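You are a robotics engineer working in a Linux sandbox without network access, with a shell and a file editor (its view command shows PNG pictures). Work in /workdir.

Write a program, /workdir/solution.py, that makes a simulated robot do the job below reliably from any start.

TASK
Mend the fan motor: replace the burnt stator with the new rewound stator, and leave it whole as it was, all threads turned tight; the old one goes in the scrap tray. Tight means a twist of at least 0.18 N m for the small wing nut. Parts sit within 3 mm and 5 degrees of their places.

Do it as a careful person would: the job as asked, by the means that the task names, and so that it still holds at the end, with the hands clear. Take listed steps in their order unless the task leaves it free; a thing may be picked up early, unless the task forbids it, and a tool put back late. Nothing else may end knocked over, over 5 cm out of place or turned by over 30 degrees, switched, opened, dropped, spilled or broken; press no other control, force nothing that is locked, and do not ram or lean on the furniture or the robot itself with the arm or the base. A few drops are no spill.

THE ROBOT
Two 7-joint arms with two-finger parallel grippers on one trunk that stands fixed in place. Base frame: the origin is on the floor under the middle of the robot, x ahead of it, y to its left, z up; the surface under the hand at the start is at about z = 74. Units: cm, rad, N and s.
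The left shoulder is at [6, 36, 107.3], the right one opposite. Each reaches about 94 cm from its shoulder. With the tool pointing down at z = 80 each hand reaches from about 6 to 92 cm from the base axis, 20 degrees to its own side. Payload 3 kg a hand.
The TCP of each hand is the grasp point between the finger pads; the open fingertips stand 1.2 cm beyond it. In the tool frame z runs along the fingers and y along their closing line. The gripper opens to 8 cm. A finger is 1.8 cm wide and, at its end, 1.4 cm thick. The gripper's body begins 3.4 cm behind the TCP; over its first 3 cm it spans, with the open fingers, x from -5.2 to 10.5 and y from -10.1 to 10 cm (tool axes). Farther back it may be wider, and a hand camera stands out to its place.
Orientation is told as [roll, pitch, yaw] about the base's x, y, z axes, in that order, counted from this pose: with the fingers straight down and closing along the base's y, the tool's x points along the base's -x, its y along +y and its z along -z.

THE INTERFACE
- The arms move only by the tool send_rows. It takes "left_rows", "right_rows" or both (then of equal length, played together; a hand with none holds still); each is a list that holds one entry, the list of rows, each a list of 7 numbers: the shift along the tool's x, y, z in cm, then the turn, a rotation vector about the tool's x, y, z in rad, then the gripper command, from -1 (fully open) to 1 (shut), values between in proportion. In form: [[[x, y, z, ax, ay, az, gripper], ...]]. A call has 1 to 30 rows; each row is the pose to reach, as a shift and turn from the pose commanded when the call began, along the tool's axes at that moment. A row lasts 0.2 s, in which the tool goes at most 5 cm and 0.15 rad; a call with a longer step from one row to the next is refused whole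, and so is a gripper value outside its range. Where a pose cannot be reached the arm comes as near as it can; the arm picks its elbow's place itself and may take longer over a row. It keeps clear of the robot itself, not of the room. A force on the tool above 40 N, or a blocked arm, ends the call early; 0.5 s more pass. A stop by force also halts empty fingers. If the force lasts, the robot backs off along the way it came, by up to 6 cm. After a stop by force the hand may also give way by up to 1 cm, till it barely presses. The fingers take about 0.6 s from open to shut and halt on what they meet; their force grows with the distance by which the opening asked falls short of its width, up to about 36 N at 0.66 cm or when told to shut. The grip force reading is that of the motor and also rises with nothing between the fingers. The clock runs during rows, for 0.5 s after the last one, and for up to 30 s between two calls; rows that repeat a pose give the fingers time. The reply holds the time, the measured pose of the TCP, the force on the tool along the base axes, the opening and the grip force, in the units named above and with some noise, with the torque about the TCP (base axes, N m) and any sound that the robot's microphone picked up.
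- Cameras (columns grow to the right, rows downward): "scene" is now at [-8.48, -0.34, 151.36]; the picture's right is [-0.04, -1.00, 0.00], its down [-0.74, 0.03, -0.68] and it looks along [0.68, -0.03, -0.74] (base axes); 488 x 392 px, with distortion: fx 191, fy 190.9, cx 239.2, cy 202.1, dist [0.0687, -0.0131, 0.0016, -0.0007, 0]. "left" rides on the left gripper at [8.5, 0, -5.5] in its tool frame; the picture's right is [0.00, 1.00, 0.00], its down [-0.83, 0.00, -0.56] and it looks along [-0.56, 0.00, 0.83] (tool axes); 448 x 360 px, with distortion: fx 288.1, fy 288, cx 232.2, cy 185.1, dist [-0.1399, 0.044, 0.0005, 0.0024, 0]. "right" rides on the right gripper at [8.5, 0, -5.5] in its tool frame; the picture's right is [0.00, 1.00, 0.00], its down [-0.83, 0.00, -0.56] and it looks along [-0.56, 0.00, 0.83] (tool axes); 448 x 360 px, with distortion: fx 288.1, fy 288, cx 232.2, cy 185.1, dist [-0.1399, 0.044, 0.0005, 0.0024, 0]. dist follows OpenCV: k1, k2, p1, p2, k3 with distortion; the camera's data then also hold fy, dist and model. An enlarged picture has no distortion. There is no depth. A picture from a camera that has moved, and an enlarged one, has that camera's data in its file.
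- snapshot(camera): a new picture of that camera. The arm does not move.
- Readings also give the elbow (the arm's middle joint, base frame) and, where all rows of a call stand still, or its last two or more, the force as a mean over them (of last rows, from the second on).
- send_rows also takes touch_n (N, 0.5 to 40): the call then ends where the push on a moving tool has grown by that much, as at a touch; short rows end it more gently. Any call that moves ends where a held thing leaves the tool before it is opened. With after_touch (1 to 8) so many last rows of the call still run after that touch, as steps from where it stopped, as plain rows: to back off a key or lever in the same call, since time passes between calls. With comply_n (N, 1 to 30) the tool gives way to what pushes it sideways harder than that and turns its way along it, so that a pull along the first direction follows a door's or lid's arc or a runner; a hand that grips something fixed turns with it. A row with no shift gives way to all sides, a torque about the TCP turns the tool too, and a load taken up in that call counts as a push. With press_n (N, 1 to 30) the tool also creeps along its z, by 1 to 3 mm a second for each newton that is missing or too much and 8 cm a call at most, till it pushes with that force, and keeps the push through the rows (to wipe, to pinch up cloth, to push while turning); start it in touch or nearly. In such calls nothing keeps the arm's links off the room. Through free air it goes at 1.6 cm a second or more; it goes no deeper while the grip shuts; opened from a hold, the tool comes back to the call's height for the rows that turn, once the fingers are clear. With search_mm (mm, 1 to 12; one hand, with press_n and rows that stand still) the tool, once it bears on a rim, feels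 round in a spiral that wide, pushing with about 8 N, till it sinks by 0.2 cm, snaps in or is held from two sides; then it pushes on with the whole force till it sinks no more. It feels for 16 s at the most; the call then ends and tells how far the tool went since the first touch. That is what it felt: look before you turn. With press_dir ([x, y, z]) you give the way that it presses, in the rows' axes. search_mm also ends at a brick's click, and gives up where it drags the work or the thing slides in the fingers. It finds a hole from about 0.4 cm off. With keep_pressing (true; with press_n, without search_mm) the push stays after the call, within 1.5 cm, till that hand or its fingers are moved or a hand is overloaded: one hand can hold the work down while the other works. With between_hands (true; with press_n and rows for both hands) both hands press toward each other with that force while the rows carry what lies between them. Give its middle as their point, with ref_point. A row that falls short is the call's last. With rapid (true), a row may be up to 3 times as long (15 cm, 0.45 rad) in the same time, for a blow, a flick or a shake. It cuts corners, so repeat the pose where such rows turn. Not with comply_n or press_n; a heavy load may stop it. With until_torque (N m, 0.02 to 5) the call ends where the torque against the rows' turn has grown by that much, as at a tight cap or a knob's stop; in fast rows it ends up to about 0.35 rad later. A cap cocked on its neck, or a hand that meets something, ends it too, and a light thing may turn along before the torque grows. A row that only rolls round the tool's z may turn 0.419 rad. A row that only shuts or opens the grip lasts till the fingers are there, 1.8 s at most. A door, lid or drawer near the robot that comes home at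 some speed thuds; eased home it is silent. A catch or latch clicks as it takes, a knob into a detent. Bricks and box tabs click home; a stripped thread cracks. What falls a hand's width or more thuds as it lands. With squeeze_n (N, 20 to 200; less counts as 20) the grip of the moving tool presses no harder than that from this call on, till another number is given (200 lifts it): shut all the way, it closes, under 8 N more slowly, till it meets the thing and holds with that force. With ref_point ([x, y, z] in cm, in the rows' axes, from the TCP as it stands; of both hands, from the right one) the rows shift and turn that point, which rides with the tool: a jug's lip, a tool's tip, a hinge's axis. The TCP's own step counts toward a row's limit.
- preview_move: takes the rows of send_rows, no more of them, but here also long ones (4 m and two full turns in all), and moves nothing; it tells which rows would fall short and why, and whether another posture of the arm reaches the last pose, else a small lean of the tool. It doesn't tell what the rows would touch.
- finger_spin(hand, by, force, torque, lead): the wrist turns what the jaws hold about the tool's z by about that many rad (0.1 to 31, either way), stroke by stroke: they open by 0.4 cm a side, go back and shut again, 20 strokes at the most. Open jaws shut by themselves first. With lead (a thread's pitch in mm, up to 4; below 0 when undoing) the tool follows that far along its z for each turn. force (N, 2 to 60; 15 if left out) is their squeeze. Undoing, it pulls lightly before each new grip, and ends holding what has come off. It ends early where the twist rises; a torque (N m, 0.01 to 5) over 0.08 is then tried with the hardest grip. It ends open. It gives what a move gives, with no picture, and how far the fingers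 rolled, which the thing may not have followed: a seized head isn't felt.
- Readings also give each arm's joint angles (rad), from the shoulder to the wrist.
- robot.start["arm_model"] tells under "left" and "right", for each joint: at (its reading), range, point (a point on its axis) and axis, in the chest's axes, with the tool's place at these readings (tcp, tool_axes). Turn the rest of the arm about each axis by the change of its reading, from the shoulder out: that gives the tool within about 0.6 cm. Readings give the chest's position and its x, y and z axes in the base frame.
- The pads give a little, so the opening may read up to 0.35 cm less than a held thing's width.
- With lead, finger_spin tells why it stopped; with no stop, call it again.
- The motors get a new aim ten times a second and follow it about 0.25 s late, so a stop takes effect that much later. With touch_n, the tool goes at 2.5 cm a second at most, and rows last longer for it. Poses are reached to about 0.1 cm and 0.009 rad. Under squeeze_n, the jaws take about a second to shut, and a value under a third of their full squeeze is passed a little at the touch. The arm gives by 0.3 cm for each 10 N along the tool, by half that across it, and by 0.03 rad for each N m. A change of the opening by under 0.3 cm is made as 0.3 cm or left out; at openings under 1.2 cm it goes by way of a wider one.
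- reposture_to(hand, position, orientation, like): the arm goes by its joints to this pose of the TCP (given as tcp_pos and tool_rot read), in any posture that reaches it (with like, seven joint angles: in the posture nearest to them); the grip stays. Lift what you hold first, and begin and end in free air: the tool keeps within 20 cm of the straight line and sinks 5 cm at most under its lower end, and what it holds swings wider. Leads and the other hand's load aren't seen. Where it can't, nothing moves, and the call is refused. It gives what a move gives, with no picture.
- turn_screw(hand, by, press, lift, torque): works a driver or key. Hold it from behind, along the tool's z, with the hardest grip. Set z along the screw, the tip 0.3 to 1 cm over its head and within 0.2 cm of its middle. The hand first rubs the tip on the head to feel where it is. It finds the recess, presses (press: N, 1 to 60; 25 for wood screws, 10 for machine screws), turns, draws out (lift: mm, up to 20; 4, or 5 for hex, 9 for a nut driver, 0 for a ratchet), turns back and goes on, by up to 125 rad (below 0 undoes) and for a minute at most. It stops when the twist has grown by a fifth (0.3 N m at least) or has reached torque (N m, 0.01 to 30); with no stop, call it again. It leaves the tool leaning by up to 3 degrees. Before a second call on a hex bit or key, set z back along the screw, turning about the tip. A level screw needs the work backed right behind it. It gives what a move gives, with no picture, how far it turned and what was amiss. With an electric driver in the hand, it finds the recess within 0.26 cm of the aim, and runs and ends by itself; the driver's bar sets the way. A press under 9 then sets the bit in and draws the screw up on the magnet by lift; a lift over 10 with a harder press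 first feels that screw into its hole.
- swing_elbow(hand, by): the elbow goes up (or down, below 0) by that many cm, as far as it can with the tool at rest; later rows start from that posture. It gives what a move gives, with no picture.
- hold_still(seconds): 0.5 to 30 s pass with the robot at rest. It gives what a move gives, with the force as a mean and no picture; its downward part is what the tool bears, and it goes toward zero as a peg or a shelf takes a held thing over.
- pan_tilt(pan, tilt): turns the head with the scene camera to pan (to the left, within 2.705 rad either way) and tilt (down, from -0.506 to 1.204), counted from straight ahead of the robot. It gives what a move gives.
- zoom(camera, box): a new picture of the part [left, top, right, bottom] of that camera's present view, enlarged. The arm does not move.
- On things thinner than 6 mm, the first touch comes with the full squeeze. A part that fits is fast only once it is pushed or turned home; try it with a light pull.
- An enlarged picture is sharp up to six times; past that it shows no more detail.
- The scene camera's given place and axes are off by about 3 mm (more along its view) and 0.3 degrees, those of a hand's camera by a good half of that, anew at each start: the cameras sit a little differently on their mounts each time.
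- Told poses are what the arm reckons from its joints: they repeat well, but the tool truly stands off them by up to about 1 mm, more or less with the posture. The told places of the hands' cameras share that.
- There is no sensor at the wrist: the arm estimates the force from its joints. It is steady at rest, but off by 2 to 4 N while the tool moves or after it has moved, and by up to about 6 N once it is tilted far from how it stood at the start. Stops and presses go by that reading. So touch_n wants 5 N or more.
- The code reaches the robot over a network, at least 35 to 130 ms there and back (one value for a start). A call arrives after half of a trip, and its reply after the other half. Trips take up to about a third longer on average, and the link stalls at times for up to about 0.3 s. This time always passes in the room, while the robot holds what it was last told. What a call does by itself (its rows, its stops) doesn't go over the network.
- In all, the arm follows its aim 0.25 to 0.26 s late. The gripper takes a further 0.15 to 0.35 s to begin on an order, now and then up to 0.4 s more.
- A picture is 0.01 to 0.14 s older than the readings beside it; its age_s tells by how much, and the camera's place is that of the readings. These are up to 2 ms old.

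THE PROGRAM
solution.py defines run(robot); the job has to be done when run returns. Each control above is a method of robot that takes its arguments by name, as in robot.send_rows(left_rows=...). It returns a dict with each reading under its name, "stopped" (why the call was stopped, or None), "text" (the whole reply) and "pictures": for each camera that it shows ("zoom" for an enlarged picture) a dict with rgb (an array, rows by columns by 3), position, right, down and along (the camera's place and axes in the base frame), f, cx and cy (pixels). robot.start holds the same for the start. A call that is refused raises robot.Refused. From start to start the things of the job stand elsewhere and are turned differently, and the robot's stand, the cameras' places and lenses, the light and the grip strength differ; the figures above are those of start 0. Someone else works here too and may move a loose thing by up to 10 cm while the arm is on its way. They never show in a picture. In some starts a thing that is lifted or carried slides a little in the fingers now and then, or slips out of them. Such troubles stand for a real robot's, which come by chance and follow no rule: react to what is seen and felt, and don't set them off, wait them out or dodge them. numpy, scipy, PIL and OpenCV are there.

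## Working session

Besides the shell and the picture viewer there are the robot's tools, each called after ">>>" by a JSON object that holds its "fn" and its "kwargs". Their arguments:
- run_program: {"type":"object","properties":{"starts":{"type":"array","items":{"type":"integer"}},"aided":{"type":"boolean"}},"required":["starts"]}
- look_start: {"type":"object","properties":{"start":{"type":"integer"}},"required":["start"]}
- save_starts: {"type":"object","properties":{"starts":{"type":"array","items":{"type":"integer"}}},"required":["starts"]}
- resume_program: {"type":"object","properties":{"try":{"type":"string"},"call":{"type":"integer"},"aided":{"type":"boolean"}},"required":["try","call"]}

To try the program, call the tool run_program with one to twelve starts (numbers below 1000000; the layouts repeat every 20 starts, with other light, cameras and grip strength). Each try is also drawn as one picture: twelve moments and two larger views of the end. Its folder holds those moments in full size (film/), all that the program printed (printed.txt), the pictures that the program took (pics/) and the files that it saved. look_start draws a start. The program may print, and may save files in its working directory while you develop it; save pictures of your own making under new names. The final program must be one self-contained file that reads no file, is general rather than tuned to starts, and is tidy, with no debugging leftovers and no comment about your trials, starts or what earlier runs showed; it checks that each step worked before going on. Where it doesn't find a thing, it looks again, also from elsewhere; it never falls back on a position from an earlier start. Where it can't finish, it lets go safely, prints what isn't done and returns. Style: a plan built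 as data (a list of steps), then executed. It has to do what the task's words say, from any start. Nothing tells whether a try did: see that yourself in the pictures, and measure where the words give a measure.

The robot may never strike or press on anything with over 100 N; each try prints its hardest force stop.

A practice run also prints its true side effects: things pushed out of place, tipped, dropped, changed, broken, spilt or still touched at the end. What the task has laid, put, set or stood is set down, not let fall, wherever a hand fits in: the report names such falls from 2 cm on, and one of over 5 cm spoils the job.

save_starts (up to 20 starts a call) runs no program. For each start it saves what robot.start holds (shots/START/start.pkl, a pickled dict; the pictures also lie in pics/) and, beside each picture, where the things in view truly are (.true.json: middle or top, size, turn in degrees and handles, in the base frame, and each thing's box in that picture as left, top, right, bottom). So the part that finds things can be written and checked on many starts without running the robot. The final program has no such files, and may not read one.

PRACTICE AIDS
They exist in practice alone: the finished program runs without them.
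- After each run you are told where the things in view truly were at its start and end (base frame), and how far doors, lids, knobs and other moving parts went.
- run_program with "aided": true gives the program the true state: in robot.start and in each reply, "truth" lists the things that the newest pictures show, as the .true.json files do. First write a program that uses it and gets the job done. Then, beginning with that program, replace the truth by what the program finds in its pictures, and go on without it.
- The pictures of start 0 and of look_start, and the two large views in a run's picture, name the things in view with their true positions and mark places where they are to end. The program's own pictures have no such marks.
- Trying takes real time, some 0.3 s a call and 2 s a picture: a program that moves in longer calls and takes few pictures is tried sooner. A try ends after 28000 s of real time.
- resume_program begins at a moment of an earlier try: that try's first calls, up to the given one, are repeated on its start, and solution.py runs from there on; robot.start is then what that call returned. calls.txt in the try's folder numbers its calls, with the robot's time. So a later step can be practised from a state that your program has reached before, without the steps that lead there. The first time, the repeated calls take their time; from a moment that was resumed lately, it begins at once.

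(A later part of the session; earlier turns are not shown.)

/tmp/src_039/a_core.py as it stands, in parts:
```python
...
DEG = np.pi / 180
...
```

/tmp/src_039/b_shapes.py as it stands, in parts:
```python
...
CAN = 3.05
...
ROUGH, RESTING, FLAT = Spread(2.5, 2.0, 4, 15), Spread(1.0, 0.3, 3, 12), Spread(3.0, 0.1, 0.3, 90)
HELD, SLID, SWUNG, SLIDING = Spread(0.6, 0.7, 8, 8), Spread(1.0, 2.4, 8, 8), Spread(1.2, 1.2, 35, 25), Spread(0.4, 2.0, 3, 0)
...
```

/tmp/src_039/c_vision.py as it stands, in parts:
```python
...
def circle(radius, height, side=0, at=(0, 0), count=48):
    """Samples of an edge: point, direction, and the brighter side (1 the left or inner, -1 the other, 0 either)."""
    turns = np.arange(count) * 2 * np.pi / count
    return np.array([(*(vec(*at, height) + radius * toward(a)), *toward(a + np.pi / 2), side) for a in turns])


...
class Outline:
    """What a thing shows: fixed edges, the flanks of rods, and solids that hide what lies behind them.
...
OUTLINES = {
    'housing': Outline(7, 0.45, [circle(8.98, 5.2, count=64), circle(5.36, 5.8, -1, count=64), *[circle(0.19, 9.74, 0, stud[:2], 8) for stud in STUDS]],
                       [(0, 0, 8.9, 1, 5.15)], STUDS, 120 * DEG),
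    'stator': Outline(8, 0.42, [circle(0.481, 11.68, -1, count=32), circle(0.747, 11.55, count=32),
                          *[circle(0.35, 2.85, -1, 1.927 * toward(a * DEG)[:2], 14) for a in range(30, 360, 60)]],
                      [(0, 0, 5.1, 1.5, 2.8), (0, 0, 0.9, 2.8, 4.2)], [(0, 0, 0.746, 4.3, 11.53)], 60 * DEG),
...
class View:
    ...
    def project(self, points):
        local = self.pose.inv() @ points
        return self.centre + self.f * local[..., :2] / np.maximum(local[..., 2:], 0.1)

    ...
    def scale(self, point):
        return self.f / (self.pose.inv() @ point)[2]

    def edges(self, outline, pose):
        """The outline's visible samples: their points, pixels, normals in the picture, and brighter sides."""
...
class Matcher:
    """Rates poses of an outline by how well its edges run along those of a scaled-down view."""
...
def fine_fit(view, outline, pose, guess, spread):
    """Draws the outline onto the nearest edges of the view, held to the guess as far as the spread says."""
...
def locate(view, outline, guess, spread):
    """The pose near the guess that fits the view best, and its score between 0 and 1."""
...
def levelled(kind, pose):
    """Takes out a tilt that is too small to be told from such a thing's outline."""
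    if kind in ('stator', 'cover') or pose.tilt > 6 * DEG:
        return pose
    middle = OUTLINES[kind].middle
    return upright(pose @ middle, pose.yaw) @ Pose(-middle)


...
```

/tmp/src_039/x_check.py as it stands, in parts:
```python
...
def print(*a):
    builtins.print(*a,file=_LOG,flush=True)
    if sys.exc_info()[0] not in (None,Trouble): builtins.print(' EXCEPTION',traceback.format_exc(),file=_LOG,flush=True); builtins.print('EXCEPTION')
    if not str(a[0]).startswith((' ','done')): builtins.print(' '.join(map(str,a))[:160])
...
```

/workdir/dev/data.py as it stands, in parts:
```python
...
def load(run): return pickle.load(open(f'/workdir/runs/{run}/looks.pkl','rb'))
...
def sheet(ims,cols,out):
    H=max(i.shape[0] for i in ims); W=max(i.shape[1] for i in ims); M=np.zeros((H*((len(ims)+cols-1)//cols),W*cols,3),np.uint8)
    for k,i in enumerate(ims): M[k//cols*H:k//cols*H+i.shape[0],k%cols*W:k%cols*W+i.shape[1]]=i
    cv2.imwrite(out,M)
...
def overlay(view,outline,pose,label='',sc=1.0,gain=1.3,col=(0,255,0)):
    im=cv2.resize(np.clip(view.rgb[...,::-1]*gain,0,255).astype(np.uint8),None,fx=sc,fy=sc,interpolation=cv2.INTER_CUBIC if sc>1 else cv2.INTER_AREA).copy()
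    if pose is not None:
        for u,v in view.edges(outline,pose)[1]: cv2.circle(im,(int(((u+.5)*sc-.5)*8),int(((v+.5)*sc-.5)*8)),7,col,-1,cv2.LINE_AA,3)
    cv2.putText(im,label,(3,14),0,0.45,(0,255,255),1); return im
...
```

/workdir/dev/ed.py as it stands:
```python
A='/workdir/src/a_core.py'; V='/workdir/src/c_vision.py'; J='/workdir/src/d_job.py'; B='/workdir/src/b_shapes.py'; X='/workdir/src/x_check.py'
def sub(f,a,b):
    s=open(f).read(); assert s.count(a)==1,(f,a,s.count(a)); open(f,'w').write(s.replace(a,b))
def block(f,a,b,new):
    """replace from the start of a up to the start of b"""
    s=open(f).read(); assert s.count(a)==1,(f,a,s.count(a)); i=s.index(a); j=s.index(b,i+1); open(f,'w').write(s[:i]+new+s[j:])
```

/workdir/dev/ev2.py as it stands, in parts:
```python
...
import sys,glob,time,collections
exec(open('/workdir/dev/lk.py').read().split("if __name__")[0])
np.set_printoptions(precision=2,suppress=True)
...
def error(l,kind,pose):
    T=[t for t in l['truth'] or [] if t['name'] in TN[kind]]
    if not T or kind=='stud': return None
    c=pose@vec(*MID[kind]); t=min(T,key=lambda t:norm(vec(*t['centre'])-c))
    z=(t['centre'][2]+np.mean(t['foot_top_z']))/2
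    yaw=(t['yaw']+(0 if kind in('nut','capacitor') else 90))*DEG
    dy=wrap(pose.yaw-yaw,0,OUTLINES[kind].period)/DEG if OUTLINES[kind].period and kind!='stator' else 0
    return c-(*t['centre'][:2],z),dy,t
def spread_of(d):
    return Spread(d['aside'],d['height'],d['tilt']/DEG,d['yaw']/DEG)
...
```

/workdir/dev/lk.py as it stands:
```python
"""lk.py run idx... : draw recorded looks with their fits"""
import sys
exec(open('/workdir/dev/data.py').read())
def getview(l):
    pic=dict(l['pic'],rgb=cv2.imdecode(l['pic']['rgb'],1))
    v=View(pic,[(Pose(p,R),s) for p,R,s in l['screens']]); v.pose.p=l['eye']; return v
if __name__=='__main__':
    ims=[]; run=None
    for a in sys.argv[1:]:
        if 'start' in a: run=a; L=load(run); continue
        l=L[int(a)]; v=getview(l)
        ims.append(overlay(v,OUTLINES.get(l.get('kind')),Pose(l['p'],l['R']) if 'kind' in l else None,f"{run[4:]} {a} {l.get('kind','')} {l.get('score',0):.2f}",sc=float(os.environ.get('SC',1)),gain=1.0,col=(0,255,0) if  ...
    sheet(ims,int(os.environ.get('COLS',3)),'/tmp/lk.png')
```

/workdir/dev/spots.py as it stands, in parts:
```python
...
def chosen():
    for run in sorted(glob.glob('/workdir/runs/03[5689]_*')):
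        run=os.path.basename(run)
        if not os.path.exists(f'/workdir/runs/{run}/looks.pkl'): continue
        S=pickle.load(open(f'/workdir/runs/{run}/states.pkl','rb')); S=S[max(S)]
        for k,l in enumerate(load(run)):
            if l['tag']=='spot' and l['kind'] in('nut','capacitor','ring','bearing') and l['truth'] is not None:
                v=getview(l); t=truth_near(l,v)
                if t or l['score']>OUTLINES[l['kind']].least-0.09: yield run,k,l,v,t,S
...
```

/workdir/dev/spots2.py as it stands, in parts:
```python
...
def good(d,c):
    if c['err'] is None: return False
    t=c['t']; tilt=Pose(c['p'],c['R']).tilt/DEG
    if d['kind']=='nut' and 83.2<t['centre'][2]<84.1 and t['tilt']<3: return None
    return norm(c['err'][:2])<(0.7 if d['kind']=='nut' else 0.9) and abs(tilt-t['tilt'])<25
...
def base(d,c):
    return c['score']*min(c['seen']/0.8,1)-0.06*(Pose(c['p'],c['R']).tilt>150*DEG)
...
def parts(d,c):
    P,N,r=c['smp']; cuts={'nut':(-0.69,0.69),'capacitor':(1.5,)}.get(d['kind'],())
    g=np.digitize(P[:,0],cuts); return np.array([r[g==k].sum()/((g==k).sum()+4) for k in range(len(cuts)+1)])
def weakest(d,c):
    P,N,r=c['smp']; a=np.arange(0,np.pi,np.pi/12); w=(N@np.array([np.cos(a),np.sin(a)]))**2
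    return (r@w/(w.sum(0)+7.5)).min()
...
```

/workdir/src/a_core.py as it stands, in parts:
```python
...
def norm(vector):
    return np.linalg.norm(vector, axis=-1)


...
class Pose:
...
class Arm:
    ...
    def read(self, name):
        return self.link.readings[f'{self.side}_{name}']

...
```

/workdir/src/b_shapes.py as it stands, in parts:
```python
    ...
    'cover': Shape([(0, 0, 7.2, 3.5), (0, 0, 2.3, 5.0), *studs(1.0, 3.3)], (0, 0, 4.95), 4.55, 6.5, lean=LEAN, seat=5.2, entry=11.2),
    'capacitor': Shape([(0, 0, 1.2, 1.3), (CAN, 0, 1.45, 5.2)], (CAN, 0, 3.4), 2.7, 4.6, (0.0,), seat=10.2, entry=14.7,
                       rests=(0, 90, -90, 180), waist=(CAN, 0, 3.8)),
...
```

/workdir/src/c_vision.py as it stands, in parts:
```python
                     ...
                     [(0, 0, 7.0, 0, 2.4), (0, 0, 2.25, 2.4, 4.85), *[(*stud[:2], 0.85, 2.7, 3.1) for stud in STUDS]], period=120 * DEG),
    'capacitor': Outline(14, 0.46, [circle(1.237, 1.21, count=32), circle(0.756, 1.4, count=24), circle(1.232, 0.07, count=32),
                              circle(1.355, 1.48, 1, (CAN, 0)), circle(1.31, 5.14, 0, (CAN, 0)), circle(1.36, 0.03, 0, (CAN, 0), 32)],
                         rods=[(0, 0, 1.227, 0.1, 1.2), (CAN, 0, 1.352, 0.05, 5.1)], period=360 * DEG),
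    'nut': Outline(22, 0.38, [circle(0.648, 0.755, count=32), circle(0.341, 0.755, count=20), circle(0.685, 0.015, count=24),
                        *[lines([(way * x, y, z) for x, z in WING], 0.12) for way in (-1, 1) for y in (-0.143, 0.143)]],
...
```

```bash
cd /workdir && cat > /tmp/s3.py <<'EOF'
exec(open('/workdir/dev/spots2.py').read().split("\nif __name__")[0])
vis=lambda c:min(c['seen']/0.8,1); un=lambda c:0.06*(Pose(c['p'],c['R']).tilt>150*DEG)
g=lambda d,c:weakest(d,c)*vis(c)-un(c)
seen=collections.Counter()
for d in sorted(D,key=lambda d:(d['kind'],d['run'],d['k'])):
    if not d['C'] or d['kind'] not in('nut','capacitor'): continue
    c=max(d['C'],key=lambda c:g(d,c)); G=good(d,c); P=Pose(c['p'],c['R'])
    if G is False and g(d,c)>(0.33 if d['kind']=='nut' else 0.36):
        key=(d['run'],*np.round(c['p'][:2]/3)); seen[key]+=1
        if seen[key]>1: continue
        gs=[g(d,x) for x in d['C'] if good(d,x)]
        print(d['run'],d['k'],d['kind'][:3],d['cam'][0],f"weak {g(d,c):.2f} base {base(d,c):.2f} out {c['out']:.2f} parts {parts(d,c)} rel {c['p']-d['motor']} tilt {P.tilt/DEG:.0f} err {c['err']} tt {c['t'] and c['t']['tilt']} good {max(gs,default=0):.2f}")
EOF
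python /tmp/s3.py
```

```text
036_start60 60 nut l weak 0.67 base 0.70 out 1.00 parts [0.47 0.78 0.85] rel [-7.18 13.61 -0.  ] tilt 8 err None tt None good 0.00
036_start63 56 nut r weak 0.59 base 0.64 out 1.00 parts [0.74 0.77 0.37] rel [13.55 -8.    0.01] tilt 9 err None tt None good 0.00
```

```bash
cd /workdir && sed -i 's/if G is False and/if G is not None and not G and/' /tmp/s3.py && python /tmp/s3.py
```

```text
035_start45 108 cap l weak 0.43 base 0.46 out 0.85 parts [0.16 0.71] rel [-22.57   8.05   1.68] tilt 96 err [-1.16 -2.68 -0.02] tt 95 good 0.39
035_start45 201 cap l weak 0.39 base 0.46 out 0.71 parts [0.53 0.56] rel [-23.83  12.06   5.13] tilt 178 err [ 0.84 -0.22  1.19] tt 95 good 0.36
035_start45 473 cap l weak 0.43 base 0.44 out 0.55 parts [0.35 0.55] rel [-21.33  12.65  -0.2 ] tilt 5 err [ 0.39 -0.91  1.15] tt 95 good 0.42
036_start67 50 cap s weak 0.40 base 0.46 out 0.74 parts [0.58 0.41] rel [4.98 8.45 9.76] tilt 91 err [-10.13  -1.98   8.72] tt 92 good 0.00
039_start60 183 cap r weak 0.45 base 0.56 out 0.00 parts [0.74 0.55] rel [ 21.78 -22.2   -0.36] tilt 14 err [20.65 -3.18  1.14] tt 92 good 0.00
039_start60 190 cap s weak 0.45 base 0.51 out 0.93 parts [0.29 0.73] rel [ -0.27 -14.72   1.7 ] tilt 92 err [0.79 0.57 0.02] tt 92 good 0.44
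039_start60 238 cap r weak 0.79 base 0.81 out 0.87 parts [0.78 0.85] rel [-7.61 18.39 -0.13] tilt 1 err [ 1.48 -0.04 -0.1 ] tt 0 good 0.00
039_start60 244 cap l weak 0.81 base 0.81 out 0.95 parts [0.   0.89] rel [-5.53 21.87  0.06] tilt 1 err [-0.11  1.94  0.02] tt 0 good 0.00
039_start64 103 cap r weak 0.44 base 0.45 out 0.70 parts [0.57 0.52] rel [  3.06 -12.72  16.77] tilt 170 err [ 1.08  1.52 12.8 ] tt 92 good 0.00
039_start64 105 cap r weak 0.36 base 0.43 out 0.61 parts [0.21 0.6 ] rel [ -0.93 -14.14  -0.05] tilt 3 err [ 0.16 -0.62  1.2 ] tt 92 good 0.34
039_start64 214 cap r weak 0.40 base 0.39 out 0.74 parts [0.38 0.45] rel [ -0.08 -11.61   0.16] tilt 7 err [0.44 0.27 1.39] tt 92 good 0.28
039_start64 228 cap r weak 0.40 base 0.38 out 0.33 parts [0.56 0.35] rel [ 0.   -9.15  0.16] tilt 3 err [1.24 3.81 1.31] tt 92 good -0.07
039_start66 139 cap l weak 0.38 base 0.45 out 0.36 parts [0.42 0.68] rel [ 6.32  6.   -0.03] tilt 3 err [-0.8  -2.51  1.23] tt 92 good 0.19
039_start66 203 cap s weak 0.42 base 0.46 out 0.92 parts [0.14 0.77] rel [-3.99 36.78  1.8 ] tilt 93 err [3.13 0.59 0.08] tt 92 good 0.39
039_start67 102 cap l weak 0.53 base 0.53 out 0.00 parts [0.58 0.52] rel [ 1.04  4.13 15.14] tilt 9 err [-0.71 -2.73  7.14] tt 0 good 0.37
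039_start67 144 cap l weak 0.52 base 0.52 out 0.04 parts [0.91 0.12] rel [ 0.53  5.56 15.4 ] tilt 179 err [-0.7  -2.88  1.95] tt 0 good 0.00
036_start60 60 nut l weak 0.67 base 0.70 out 1.00 parts [0.47 0.78 0.85] rel [-7.18 13.61 -0.  ] tilt 8 err None tt None good 0.00
036_start63 56 nut r weak 0.59 base 0.64 out 1.00 parts [0.74 0.77 0.37] rel [13.55 -8.    0.01] tilt 9 err None tt None good 0.00
039_start60 60 nut r weak 0.35 base 0.41 out 0.00 parts [0.43 0.49 0.28] rel [ 0.5  -3.24 16.19] tilt 89 err [-1.88  2.95  7.18] tt 90 good 0.00
039_start60 106 nut s weak 0.49 base 0.56 out 0.41 parts [0.68 0.52 0.51] rel [ 3.17 -5.31  9.32] tilt 103 err [0.43 0.6  0.08] tt 90 good 0.43
039_start60 313 nut s weak 0.42 base 0.44 out 0.00 parts [0.38 0.59 0.3 ] rel [-9.78 -1.23 15.49] tilt 12 err [-5.08  1.14  7.14] tt 0 good 0.00
039_start62 91 nut l weak 0.33 base 0.34 out 0.53 parts [0.46 0.16 0.42] rel [ 7.32 15.89  7.19] tilt 109 err [5.35 5.74 6.02] tt 0 good 0.00
039_start62 174 nut l weak 0.33 base 0.37 out 0.73 parts [0.48 0.15 0.49] rel [ 8.88 14.38  7.18] tilt 101 err [ 8.66  8.72 -2.16] tt 0 good 0.00
039_start63 217 nut r weak 0.44 base 0.45 out 0.52 parts [0.55 0.41 0.47] rel [ 12.13 -24.31   3.62] tilt 89 err [ 11.03 -18.34  -5.55] tt 0 good 0.00
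039_start63 235 nut r weak 0.46 base 0.48 out 0.52 parts [0.43 0.51 0.49] rel [ 12.78 -40.57   0.82] tilt 103 err [ 11.75 -33.27  -8.55] tt 0 good 0.00
039_start63 294 nut r weak 0.34 base 0.43 out 0.03 parts [0.5  0.31 0.52] rel [ 11.53 -24.41   1.  ] tilt 124 err [ 10.65 -18.42  -8.67] tt 0 good 0.00
039_start67 68 nut r weak 0.66 base 0.69 out 1.00 parts [0.47 0.78 0.81] rel [-19.88  -7.94  -0.  ] tilt 8 err [-0.1   0.13  0.04] tt 180 good 0.47
```

```bash
cd /workdir && cat > /tmp/s4.py <<'EOF'
exec(open('/workdir/dev/spots2.py').read().split("\nif __name__")[0])
exec(open('/workdir/dev/lk.py').read().split("\nif __name__")[0])
seen=collections.Counter(); ims=[]; LL={}
for d in sorted(D,key=lambda d:(-d['scale'])):
    if d['kind']!='capacitor': continue
    G=[c for c in d['C'] if good(d,c) and c['t']['tilt']>45]
    if not G: continue
    c=max(G,key=lambda c:c['score']); key=(d['run'],*np.round(c['p'][:2]/4)); seen[key]+=1
    if seen[key]>1: continue
    if d['run'] not in LL: LL={d['run']:load(d['run'])}
    v=getview(LL[d['run']][d['k']]); P=Pose(c['p'],c['R']); O=OUTLINES['capacitor']
    im=overlay(v,O,None,sc=2.0,gain=1.3); 
    pts,pix,_,_=v.edges(O,P)
    for (u,w),r in zip(pix,c['smp'][2]): cv2.circle(im,(int(((u+.5)*2-.5)*8),int(((w+.5)*2-.5)*8)),12,(0,255,0) if r>0.45 else (0,255,255) if r>0.15 else (0,0,255),-1,cv2.LINE_AA,3)
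    m=(v.project(P@O.bulk)*2).astype(int); h=int(v.scale(P.p)*2*4.6); im=np.pad(im,[(h,h),(h,h),(0,0)])[m[1]:m[1]+2*h,m[0]:m[0]+2*h]
    im=cv2.resize(im,(400,400),interpolation=cv2.INTER_AREA); cv2.putText(im,f"{d['run']} {d['k']} {c['score']:.2f} tt{c['t']['tilt']} {P.tilt/DEG:.0f}",(3,14),0,0.45,(0,255,255),1); ims.append(im)
print(len(ims)); sheet(ims[:12],4,'/tmp/lk.png')
EOF
python /tmp/s4.py
```

```text
17
```

View /tmp/lk.png

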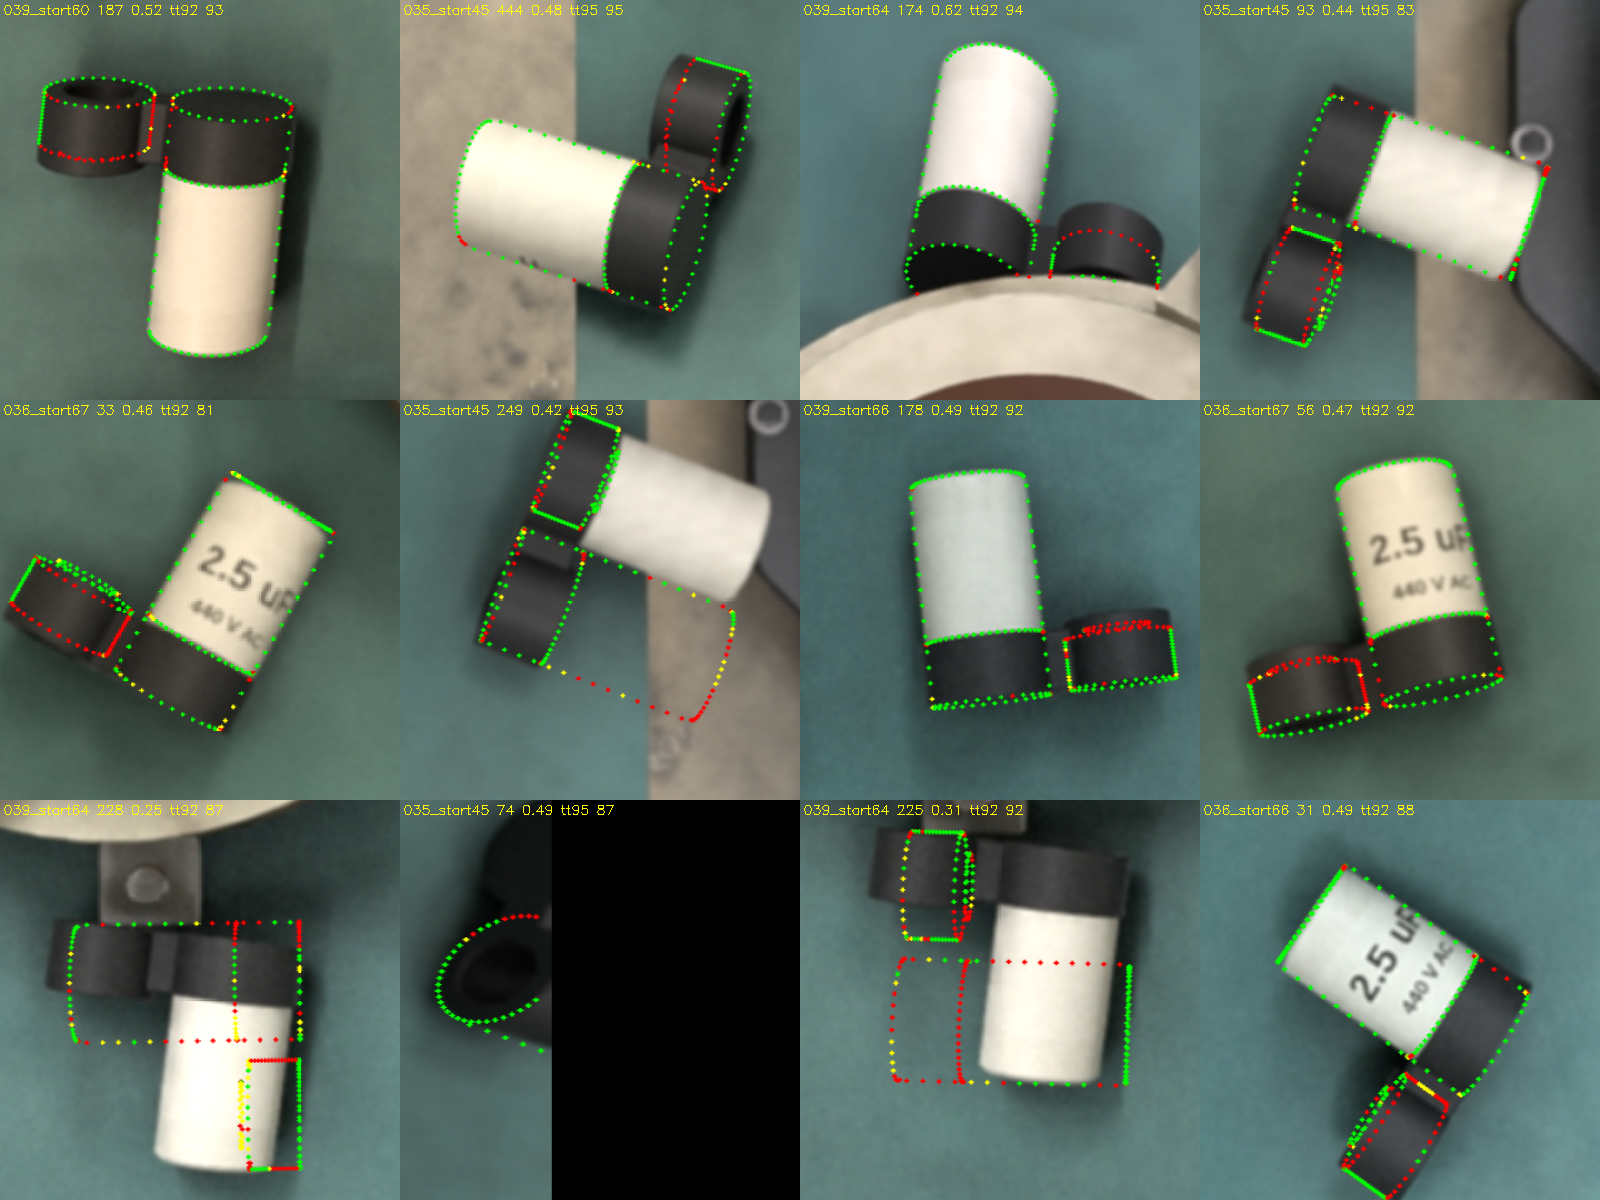

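```bash
cd /workdir && cat > /tmp/s5.py <<'EOF'
exec(open('/workdir/dev/spots2.py').read().split("\nif __name__")[0])
exec(open('/workdir/dev/lk.py').read().split("\nif __name__")[0])
import glob
O2=Outline(14,0.46,[circle(1.232,0.07,count=32),circle(1.355,1.48,1,(CAN,0)),circle(1.31,5.14,0,(CAN,0)),circle(1.36,0.03,0,(CAN,0),32)],rods=[(0,0,1.227,0.1,1.2),(CAN,0,1.352,0.05,5.1)],period=360*DEG)
V={'lying':[],'up':[]}
for run in sorted(glob.glob('/workdir/runs/03[5689]_*')):
    run=os.path.basename(run); n=collections.Counter()
    for l in load(run):
        if l['tag']=='measure' and l['kind']=='capacitor' and l['ok']:
            P=Pose(l['p'],l['R']); w='lying' if P.tilt>70*DEG else 'up' if P.tilt<4*DEG else None
            if w and n[w]<(4 if w=='lying' else 2) and l['score']>(0.45 if w=='lying' else 0.6):
                n[w]+=1; v=getview(l); V[w].append((v,fine_fit(v,O2,P,P,RESTING)))
print({k:len(v) for k,v in V.items()})
def resp(v,P,m,edges):
    O=Outline(14,0,[edges],[(0,0,1.1,0.1,1.1),(CAN,0,1.3,0.05,5.1)])
    points,pixels,normals,sides=v.edges(O,P)
    (x,y)=normals.T; w=np.stack([0*x,0*y,x*x-y*y,2*x*y],1); u,vv=np.round((pixels+0.5)*m.zoom-0.5).astype(int).T+m.reach+1
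    return (w*m.field[vv,u]).sum()/(len(points)+3)
Of=Outline(30,0,[circle(1,1)])
for w in V:
    M=[Matcher(v,Of,P.p,0.1) for v,P in V[w]]
    rs=np.arange(0.65,1.4,0.05); zs=np.r_[-0.1:0.25:0.08,1.0:1.85:0.08]
    print(w,'      ',rs)
    for z in zs: print(f'   {z:.2f}',np.array([np.mean([resp(v,P,m,circle(r,z,count=32)) for (v,P),m in zip(V[w],M)]) for r in rs]))
pickle.dump(None,open('/tmp/x.pkl','wb'))
EOF
python /tmp/s5.py
```

```text
{'lying': 15, 'up': 86}
lying        [0.65 0.7  0.75 0.8  0.85 0.9  0.95 1.   1.05 1.1  1.15 1.2  1.25 1.3  1.35]
   -0.10 [0.15 0.12 0.11 0.09 0.11 0.08 0.12 0.18 0.19 0.18 0.15 0.14 0.13 0.1  0.09]
   -0.02 [0.15 0.12 0.14 0.19 0.2  0.19 0.15 0.21 0.25 0.29 0.3  0.29 0.21 0.14 0.09]
   0.06 [0.17 0.25 0.29 0.27 0.23 0.18 0.17 0.16 0.19 0.3  0.39 0.41 0.37 0.28 0.15]
   0.14 [0.   0.   0.   0.   0.   0.   0.   0.   0.   0.07 0.15 0.26 0.32 0.28 0.2 ]
   0.22 [ 0.    0.    0.    0.    0.    0.    0.    0.    0.   -0.01  0.03  0.06  0.13  0.12  0.11]
   1.00 [0.   0.   0.   0.   0.   0.   0.   0.   0.   0.02 0.03 0.06 0.09 0.07 0.03]
   1.08 [ 0.05  0.07  0.07  0.04  0.02  0.01 -0.    0.01  0.01  0.03  0.04  0.09  0.06  0.06  0.03]
   1.16 [ 0.02  0.04  0.07  0.03  0.04 -0.01 -0.03 -0.02 -0.    0.02  0.05  0.07  0.08  0.07  0.01]
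   1.24 [-0.01 -0.01  0.01  0.01  0.01  0.03  0.01  0.01  0.    0.02  0.05  0.07  0.09  0.05  0.04]
   1.32 [ 0.02 -0.01 -0.01  0.    0.03  0.03  0.07  0.06  0.03  0.06  0.08  0.1   0.05  0.07  0.07]
   1.40 [ 0.06  0.03  0.02 -0.    0.04  0.08  0.09  0.07  0.08  0.08  0.1   0.09  0.11  0.11  0.07]
   1.48 [0.05 0.05 0.07 0.07 0.08 0.06 0.06 0.08 0.06 0.09 0.1  0.13 0.22 0.27 0.19]
   1.56 [0.01 0.07 0.1  0.1  0.06 0.06 0.04 0.06 0.08 0.13 0.22 0.32 0.34 0.29 0.16]
   1.64 [0.04 0.07 0.09 0.11 0.1  0.08 0.08 0.14 0.18 0.24 0.33 0.34 0.27 0.16 0.09]
   1.72 [0.06 0.05 0.08 0.13 0.13 0.16 0.16 0.17 0.17 0.21 0.22 0.21 0.17 0.16 0.1 ]
   1.80 [0.06 0.08 0.12 0.16 0.14 0.15 0.14 0.11 0.13 0.13 0.12 0.13 0.15 0.14 0.08]
up        [0.65 0.7  0.75 0.8  0.85 0.9  0.95 1.   1.05 1.1  1.15 1.2  1.25 1.3  1.35]
   -0.10 [0.   0.   0.   0.   0.   0.   0.   0.   0.02 0.13 0.39 0.47 0.49 0.44 0.39]
   -0.02 [0.   0.   0.   0.   0.   0.   0.   0.   0.01 0.11 0.35 0.48 0.53 0.46 0.4 ]
   0.06 [0.   0.   0.   0.   0.   0.   0.   0.   0.   0.1  0.27 0.48 0.53 0.5  0.4 ]
   0.14 [0.   0.   0.   0.   0.   0.   0.   0.   0.   0.1  0.22 0.47 0.54 0.53 0.41]
   0.22 [0.   0.   0.   0.   0.   0.   0.   0.   0.   0.1  0.2  0.41 0.53 0.53 0.42]
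   1.00 [0.   0.   0.   0.   0.   0.   0.   0.   0.   0.16 0.21 0.37 0.49 0.45 0.3 ]
   1.08 [0.09 0.23 0.49 0.49 0.44 0.27 0.15 0.14 0.16 0.17 0.23 0.4  0.51 0.46 0.28]
   1.16 [0.09 0.26 0.52 0.49 0.45 0.27 0.15 0.12 0.13 0.18 0.25 0.43 0.52 0.47 0.26]
   1.24 [0.09 0.26 0.55 0.53 0.45 0.28 0.15 0.11 0.11 0.16 0.27 0.46 0.54 0.46 0.24]
   1.32 [0.09 0.27 0.57 0.56 0.47 0.28 0.15 0.11 0.09 0.12 0.29 0.5  0.57 0.45 0.23]
   1.40 [0.09 0.27 0.57 0.6  0.51 0.28 0.15 0.11 0.08 0.08 0.29 0.55 0.6  0.43 0.2 ]
   1.48 [0.09 0.26 0.56 0.64 0.54 0.3  0.15 0.11 0.07 0.06 0.27 0.59 0.62 0.42 0.16]
   1.56 [0.09 0.25 0.57 0.64 0.58 0.33 0.16 0.12 0.07 0.05 0.27 0.62 0.65 0.4  0.12]
   1.64 [0.09 0.24 0.56 0.63 0.62 0.34 0.18 0.12 0.07 0.05 0.3  0.62 0.65 0.37 0.13]
   1.72 [0.09 0.24 0.54 0.62 0.63 0.39 0.19 0.12 0.07 0.05 0.31 0.59 0.64 0.34 0.14]
   1.80 [0.1  0.24 0.5  0.62 0.61 0.44 0.21 0.13 0.07 0.07 0.34 0.57 0.59 0.33 0.14]
```

```bash
cd /workdir && export OMP_NUM_THREADS=1 OPENBLAS_NUM_THREADS=1; python dev/ev2.py '038_start5*' capacitor | tail -4; cat > /tmp/e3.py <<'EOF'
exec(open('/workdir/dev/ed.py').read())
block(V,"    'capacitor': Outline(","    'nut': Outline(","""    'capacitor': Outline(14, 0.46, [*[circle(1.21, z, count=32) for z in (0.04, 1.59)], *[circle(0.79, z, count=20) for z in (0.04, 1.59)],
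                                    circle(1.355, 1.48, 1, (CAN, 0)), circle(1.31, 5.14, 0, (CAN, 0)), circle(1.36, 0.03, 0, (CAN, 0), 32)],
                         [(1.45, 0, 0.55, 0.1, 1.45)], [(0, 0, 1.21, 0.05, 1.58), (CAN, 0, 1.352, 0.05, 5.1)], 360 * DEG),
""")
sub(B,"(0, 0, 1.2, 1.3)","(0, 0, 1.2, 1.6)")
EOF
python /tmp/e3.py;  python dev/ev2.py '038_start5*' capacitor | tail -4
```

```text
038_start59 22 capacitor 0.38 (was 0.38) [ 1.34 -0.21  0.18] yaw 46.4 tt 2 aside 1.0 h 0.3 0.2s
038_start59 23 capacitor 0.38 (was 0.38) [ 1.48 -0.17  0.22] yaw 52.0 tt 2 aside 1.0 h 0.3 0.1s
038_start59 24 capacitor 0.31 (was 0.31) [2.15 0.31 0.27] yaw 79.1 tt 2 aside 1.0 h 0.3 0.2s
capacitor 178 score min/5%/med [0.21 0.24 0.64] xy,z,yaw 50% [0.22 0.08 1.11] 95% [  3.37   0.3  164.47] time 0.22 max 0.4
038_start59 22 capacitor 0.38 (was 0.38) [ 1.34 -0.2   0.25] yaw 46.4 tt 2 aside 1.0 h 0.3 0.2s
038_start59 23 capacitor 0.40 (was 0.38) [ 1.5  -0.17  0.14] yaw 51.6 tt 2 aside 1.0 h 0.3 0.1s
038_start59 24 capacitor 0.31 (was 0.31) [2.19 0.34 0.25] yaw 80.4 tt 2 aside 1.0 h 0.3 0.2s
capacitor 178 score min/5%/med [0.17 0.23 0.68] xy,z,yaw 50% [0.17 0.1  1.13] 95% [  3.35   0.28 159.43] time 0.21 max 0.4
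```

```bash
cd /workdir && export OMP_NUM_THREADS=1 OPENBLAS_NUM_THREADS=1; cat > /tmp/s6.py <<'EOF'
exec(open('/workdir/dev/ev2.py').read().split("\nif __name__")[0])
R=collections.defaultdict(list)
for run in sorted(glob.glob('/workdir/runs/03[689]_*')):
    run=os.path.basename(run)
    for k,l in enumerate(load(run)):
        if l['tag']!='measure' or l['kind']!='capacitor' or not l['ok']: continue
        g=Pose(*l['args'][0]); sp=spread_of(l['args'][1]); v=getview(l)
        s,p=locate(v,OUTLINES['capacitor'],g,sp); raw=p; p=levelled('capacitor',p); old=levelled('capacitor',Pose(l['p'],l['R']))
        e,eo=error(l,'capacitor',p),error(l,'capacitor',old)
        if e is None or min(norm(e[0]),norm(eo[0]))>0.7: continue
        key=('lying' if e[2]['tilt']>45 else 'held' if sp.aside==HELD.aside else 'rest')
        if key=='lying': R[key].append((l['score'],s,*eo[0],*e[0],0,0,0,0)); continue
        R[key].append((l['score'],s,*(eo[0]@p.R),*(e[0]@p.R),eo[1],e[1],Pose(l['p'],l['R']).tilt/DEG-e[2]['tilt'],raw.tilt/DEG-e[2]['tilt']))
for k,r in R.items():
    r=np.array(r); print(k,len(r),'score old/new, err old xyz, err new xyz, yaw old/new, tilt old/new\n  med',np.median(r,0),'\n  std',r.std(0),'\n  5% ',np.percentile(r,5,axis=0))
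EOF
python /tmp/s6.py
```

```text
rest 219 score old/new, err old xyz, err new xyz, yaw old/new, tilt old/new
  med [ 0.76  0.81  0.05  0.02 -0.01  0.04  0.01  0.02  0.14  0.36 -0.91 -0.91] 
  std [0.08 0.11 0.06 0.15 0.13 0.09 0.21 0.11 6.   7.63 1.36 1.21] 
  5%  [  0.54   0.5   -0.04  -0.12  -0.13  -0.04  -0.07  -0.09 -12.8  -14.77
  -1.54  -1.46]
held 116 score old/new, err old xyz, err new xyz, yaw old/new, tilt old/new
  med [ 0.67  0.73  0.1   0.01  0.    0.03  0.01  0.05 -0.03  0.14  2.07  0.7 ] 
  std [0.03 0.03 0.08 0.04 0.06 0.06 0.04 0.06 0.48 0.43 2.73 0.82] 
  5%  [ 0.61  0.68 -0.   -0.05 -0.08 -0.06 -0.05 -0.04 -0.65 -0.5  -4.51 -0.42]
lying 15 score old/new, err old xyz, err new xyz, yaw old/new, tilt old/new
  med [ 0.6   0.73  0.05  0.    0.03  0.05 -0.03  0.03  0.    0.    0.    0.  ] 
  std [0.08 0.03 0.11 0.09 0.17 0.11 0.05 0.14 0.   0.   0.   0.  ] 
  5%  [ 0.5   0.69 -0.16 -0.12 -0.37 -0.15 -0.11 -0.15  0.    0.    0.    0.  ]
```

```bash
cd /workdir && export OMP_NUM_THREADS=1 OPENBLAS_NUM_THREADS=1; sed -e "s/d\['kind'\]!='capacitor'/d['kind']!='nut'/" -e "s/OUTLINES\['capacitor'\]/OUTLINES['nut']/" -e "s/\*2\*4.6/*2*2.3/" -e "s/,12,(0,255,0)/,7,(0,255,0)/" /tmp/s4.py > /tmp/s7.py; python /tmp/s7.py; cp /tmp/spots0.pkl /tmp/old0.pkl; cp /tmp/spots1.pkl /tmp/old1.pkl; sed -i "s/l\['kind'\] in('nut','capacitor','ring','bearing')/l['kind'] in os.environ.get('KINDS','nut,capacitor,ring,bearing').split(',')/" dev/spots.py; (KINDS=capacitor python dev/spots.py 0 2 & KINDS=capacitor python dev/spots.py 1 2; wait)
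```

```text
19
```

View /tmp/lk.png

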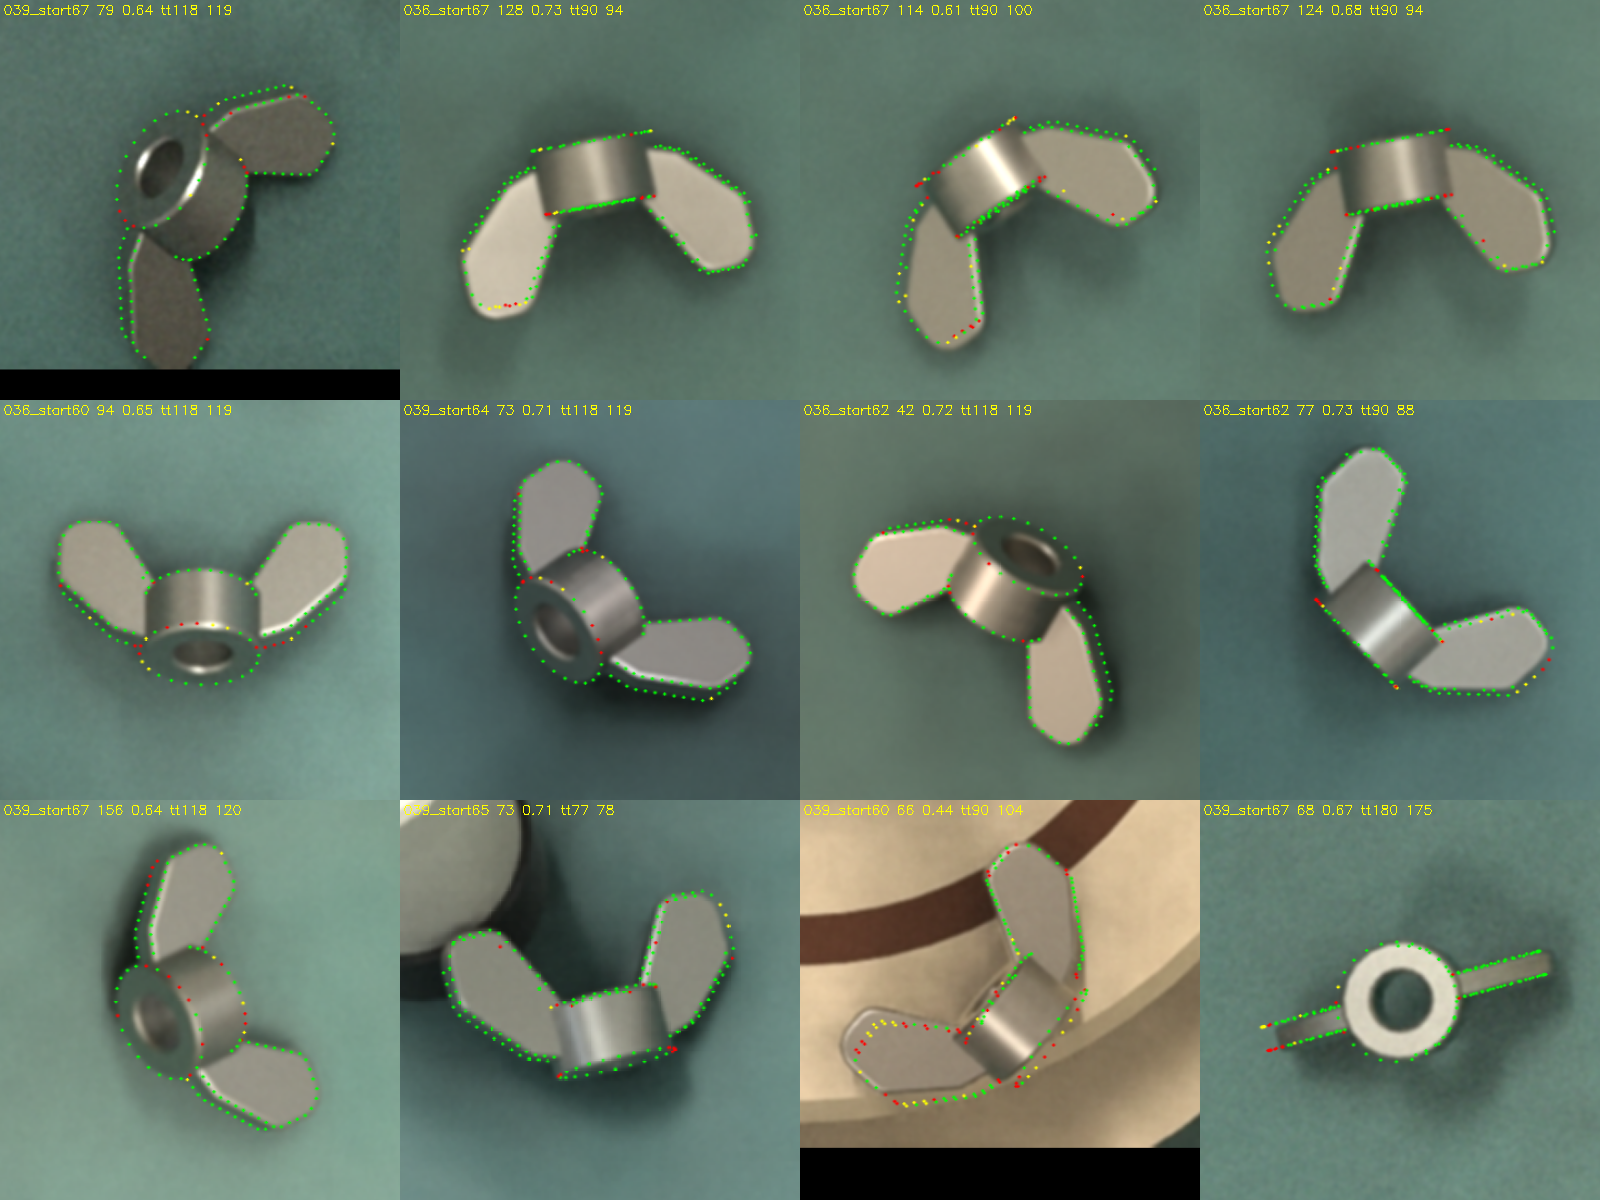

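```bash
cd /workdir && python - <<'EOF'
import pickle
for k in (0,1):
    old=[d for d in pickle.load(open(f'/tmp/old{k}.pkl','rb')) if d['kind']!='capacitor']
    new=[d for d in pickle.load(open(f'/tmp/spots{k}.pkl','rb')) if d['kind']=='capacitor']
    pickle.dump(old+new,open(f'/tmp/spots{k}.pkl','wb'))
EOF
python dev/spots2.py | grep ' cap '; python /tmp/s3.py | grep ' cap '
```

```text
now           cap good 161 [0.61 0.61 0.64 0.67] wrong 11 [0.47 0.8  0.83] false 17 [0.22 0.41 0.42 0.42]
no pen        cap good 161 [0.61 0.62 0.64 0.68] wrong 11 [0.58 0.8  0.83] false 17 [0.37 0.49 0.56 0.57]
parts         cap good 161 [0.57 0.59 0.62 0.66] wrong 11 [0.47 0.64 0.79] false 17 [0.31 0.45 0.53 0.55]
parts+pen     cap good 161 [0.57 0.58 0.61 0.66] wrong 11 [0.4  0.64 0.79] false 17 [0.17 0.36 0.39 0.4 ]
minpart       cap good 161 [0.54 0.56 0.59 0.65] wrong 11 [0.44 0.63 0.78] false 17 [0.29 0.39 0.49 0.54]
minpart+pen   cap good 161 [0.53 0.56 0.59 0.64] wrong 11 [0.39 0.63 0.78] false 17 [0.15 0.3  0.36 0.39]
weak          cap good 161 [0.53 0.54 0.56 0.6 ] wrong 11 [0.54 0.79 0.81] false 17 [0.21 0.36 0.44 0.5 ]
weak+pen      cap good 161 [0.53 0.54 0.56 0.6 ] wrong 11 [0.42 0.79 0.81] false 17 [0.06 0.27 0.35 0.35]
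both          cap good 161 [0.54 0.55 0.58 0.62] wrong 11 [0.4  0.63 0.79] false 17 [0.23 0.31 0.45 0.52]
both+pen      cap good 161 [0.54 0.55 0.58 0.62] wrong 11 [0.38 0.63 0.79] false 17 [0.08 0.22 0.35 0.37]
three         cap good 161 [0.57 0.58 0.6  0.63] wrong 11 [0.44 0.69 0.79] false 17 [0.24 0.35 0.47 0.53]
three+pen     cap good 161 [0.56 0.57 0.59 0.63] wrong 11 [0.39 0.69 0.79] false 17 [0.09 0.26 0.37 0.38]
036_start67 50 cap s weak 0.38 base 0.45 out 0.74 parts [0.66 0.37] rel [5.05 8.72 9.83] tilt 93 err [-9.99 -1.84  8.66] tt 92 good 0.00
039_start60 183 cap r weak 0.50 base 0.55 out 0.00 parts [0.34 0.73] rel [ 24.37 -19.68   0.25] tilt 13 err [21.91 -2.18  1.14] tt 92 good 0.00
039_start60 190 cap s weak 0.56 base 0.64 out 1.00 parts [0.61 0.73] rel [ -0.46 -14.73   1.22] tilt 92 err [ 0.69  0.58 -0.14] tt 92 good 0.48
039_start60 238 cap r weak 0.79 base 0.80 out 0.87 parts [0.78 0.86] rel [-7.63 18.38 -0.13] tilt 1 err [ 1.47 -0.05 -0.1 ] tt 0 good 0.00
039_start60 244 cap l weak 0.81 base 0.83 out 0.94 parts [0.19 0.89] rel [-5.14 21.42  0.06] tilt 1 err [0.06 1.74 0.03] tt 0 good 0.00
039_start66 128 cap l weak 0.37 base 0.48 out 0.81 parts [0.59 0.39] rel [ 8.31 11.43  5.86] tilt 93 err [-1.04 -1.2   4.89] tt 92 good 0.17
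039_start66 139 cap l weak 0.39 base 0.47 out 0.36 parts [0.47 0.72] rel [ 6.36  5.9  -0.01] tilt 2 err [-0.78 -2.57  1.24] tt 92 good 0.00
039_start66 203 cap s weak 0.44 base 0.47 out 0.92 parts [-0.01  0.76] rel [-4.04 36.75  1.48] tilt 93 err [3.06 0.55 0.01] tt 92 good 0.00
039_start67 102 cap l weak 0.54 base 0.58 out 0.00 parts [0.64 0.51] rel [ 1.    4.01 14.92] tilt 10 err [-0.74 -2.79  6.94] tt 0 good 0.37
039_start67 144 cap l weak 0.39 base 0.45 out 0.05 parts [0.71 0.16] rel [ 0.53  5.54 15.56] tilt 180 err [-0.71 -2.94  2.13] tt 0 good 0.00
```

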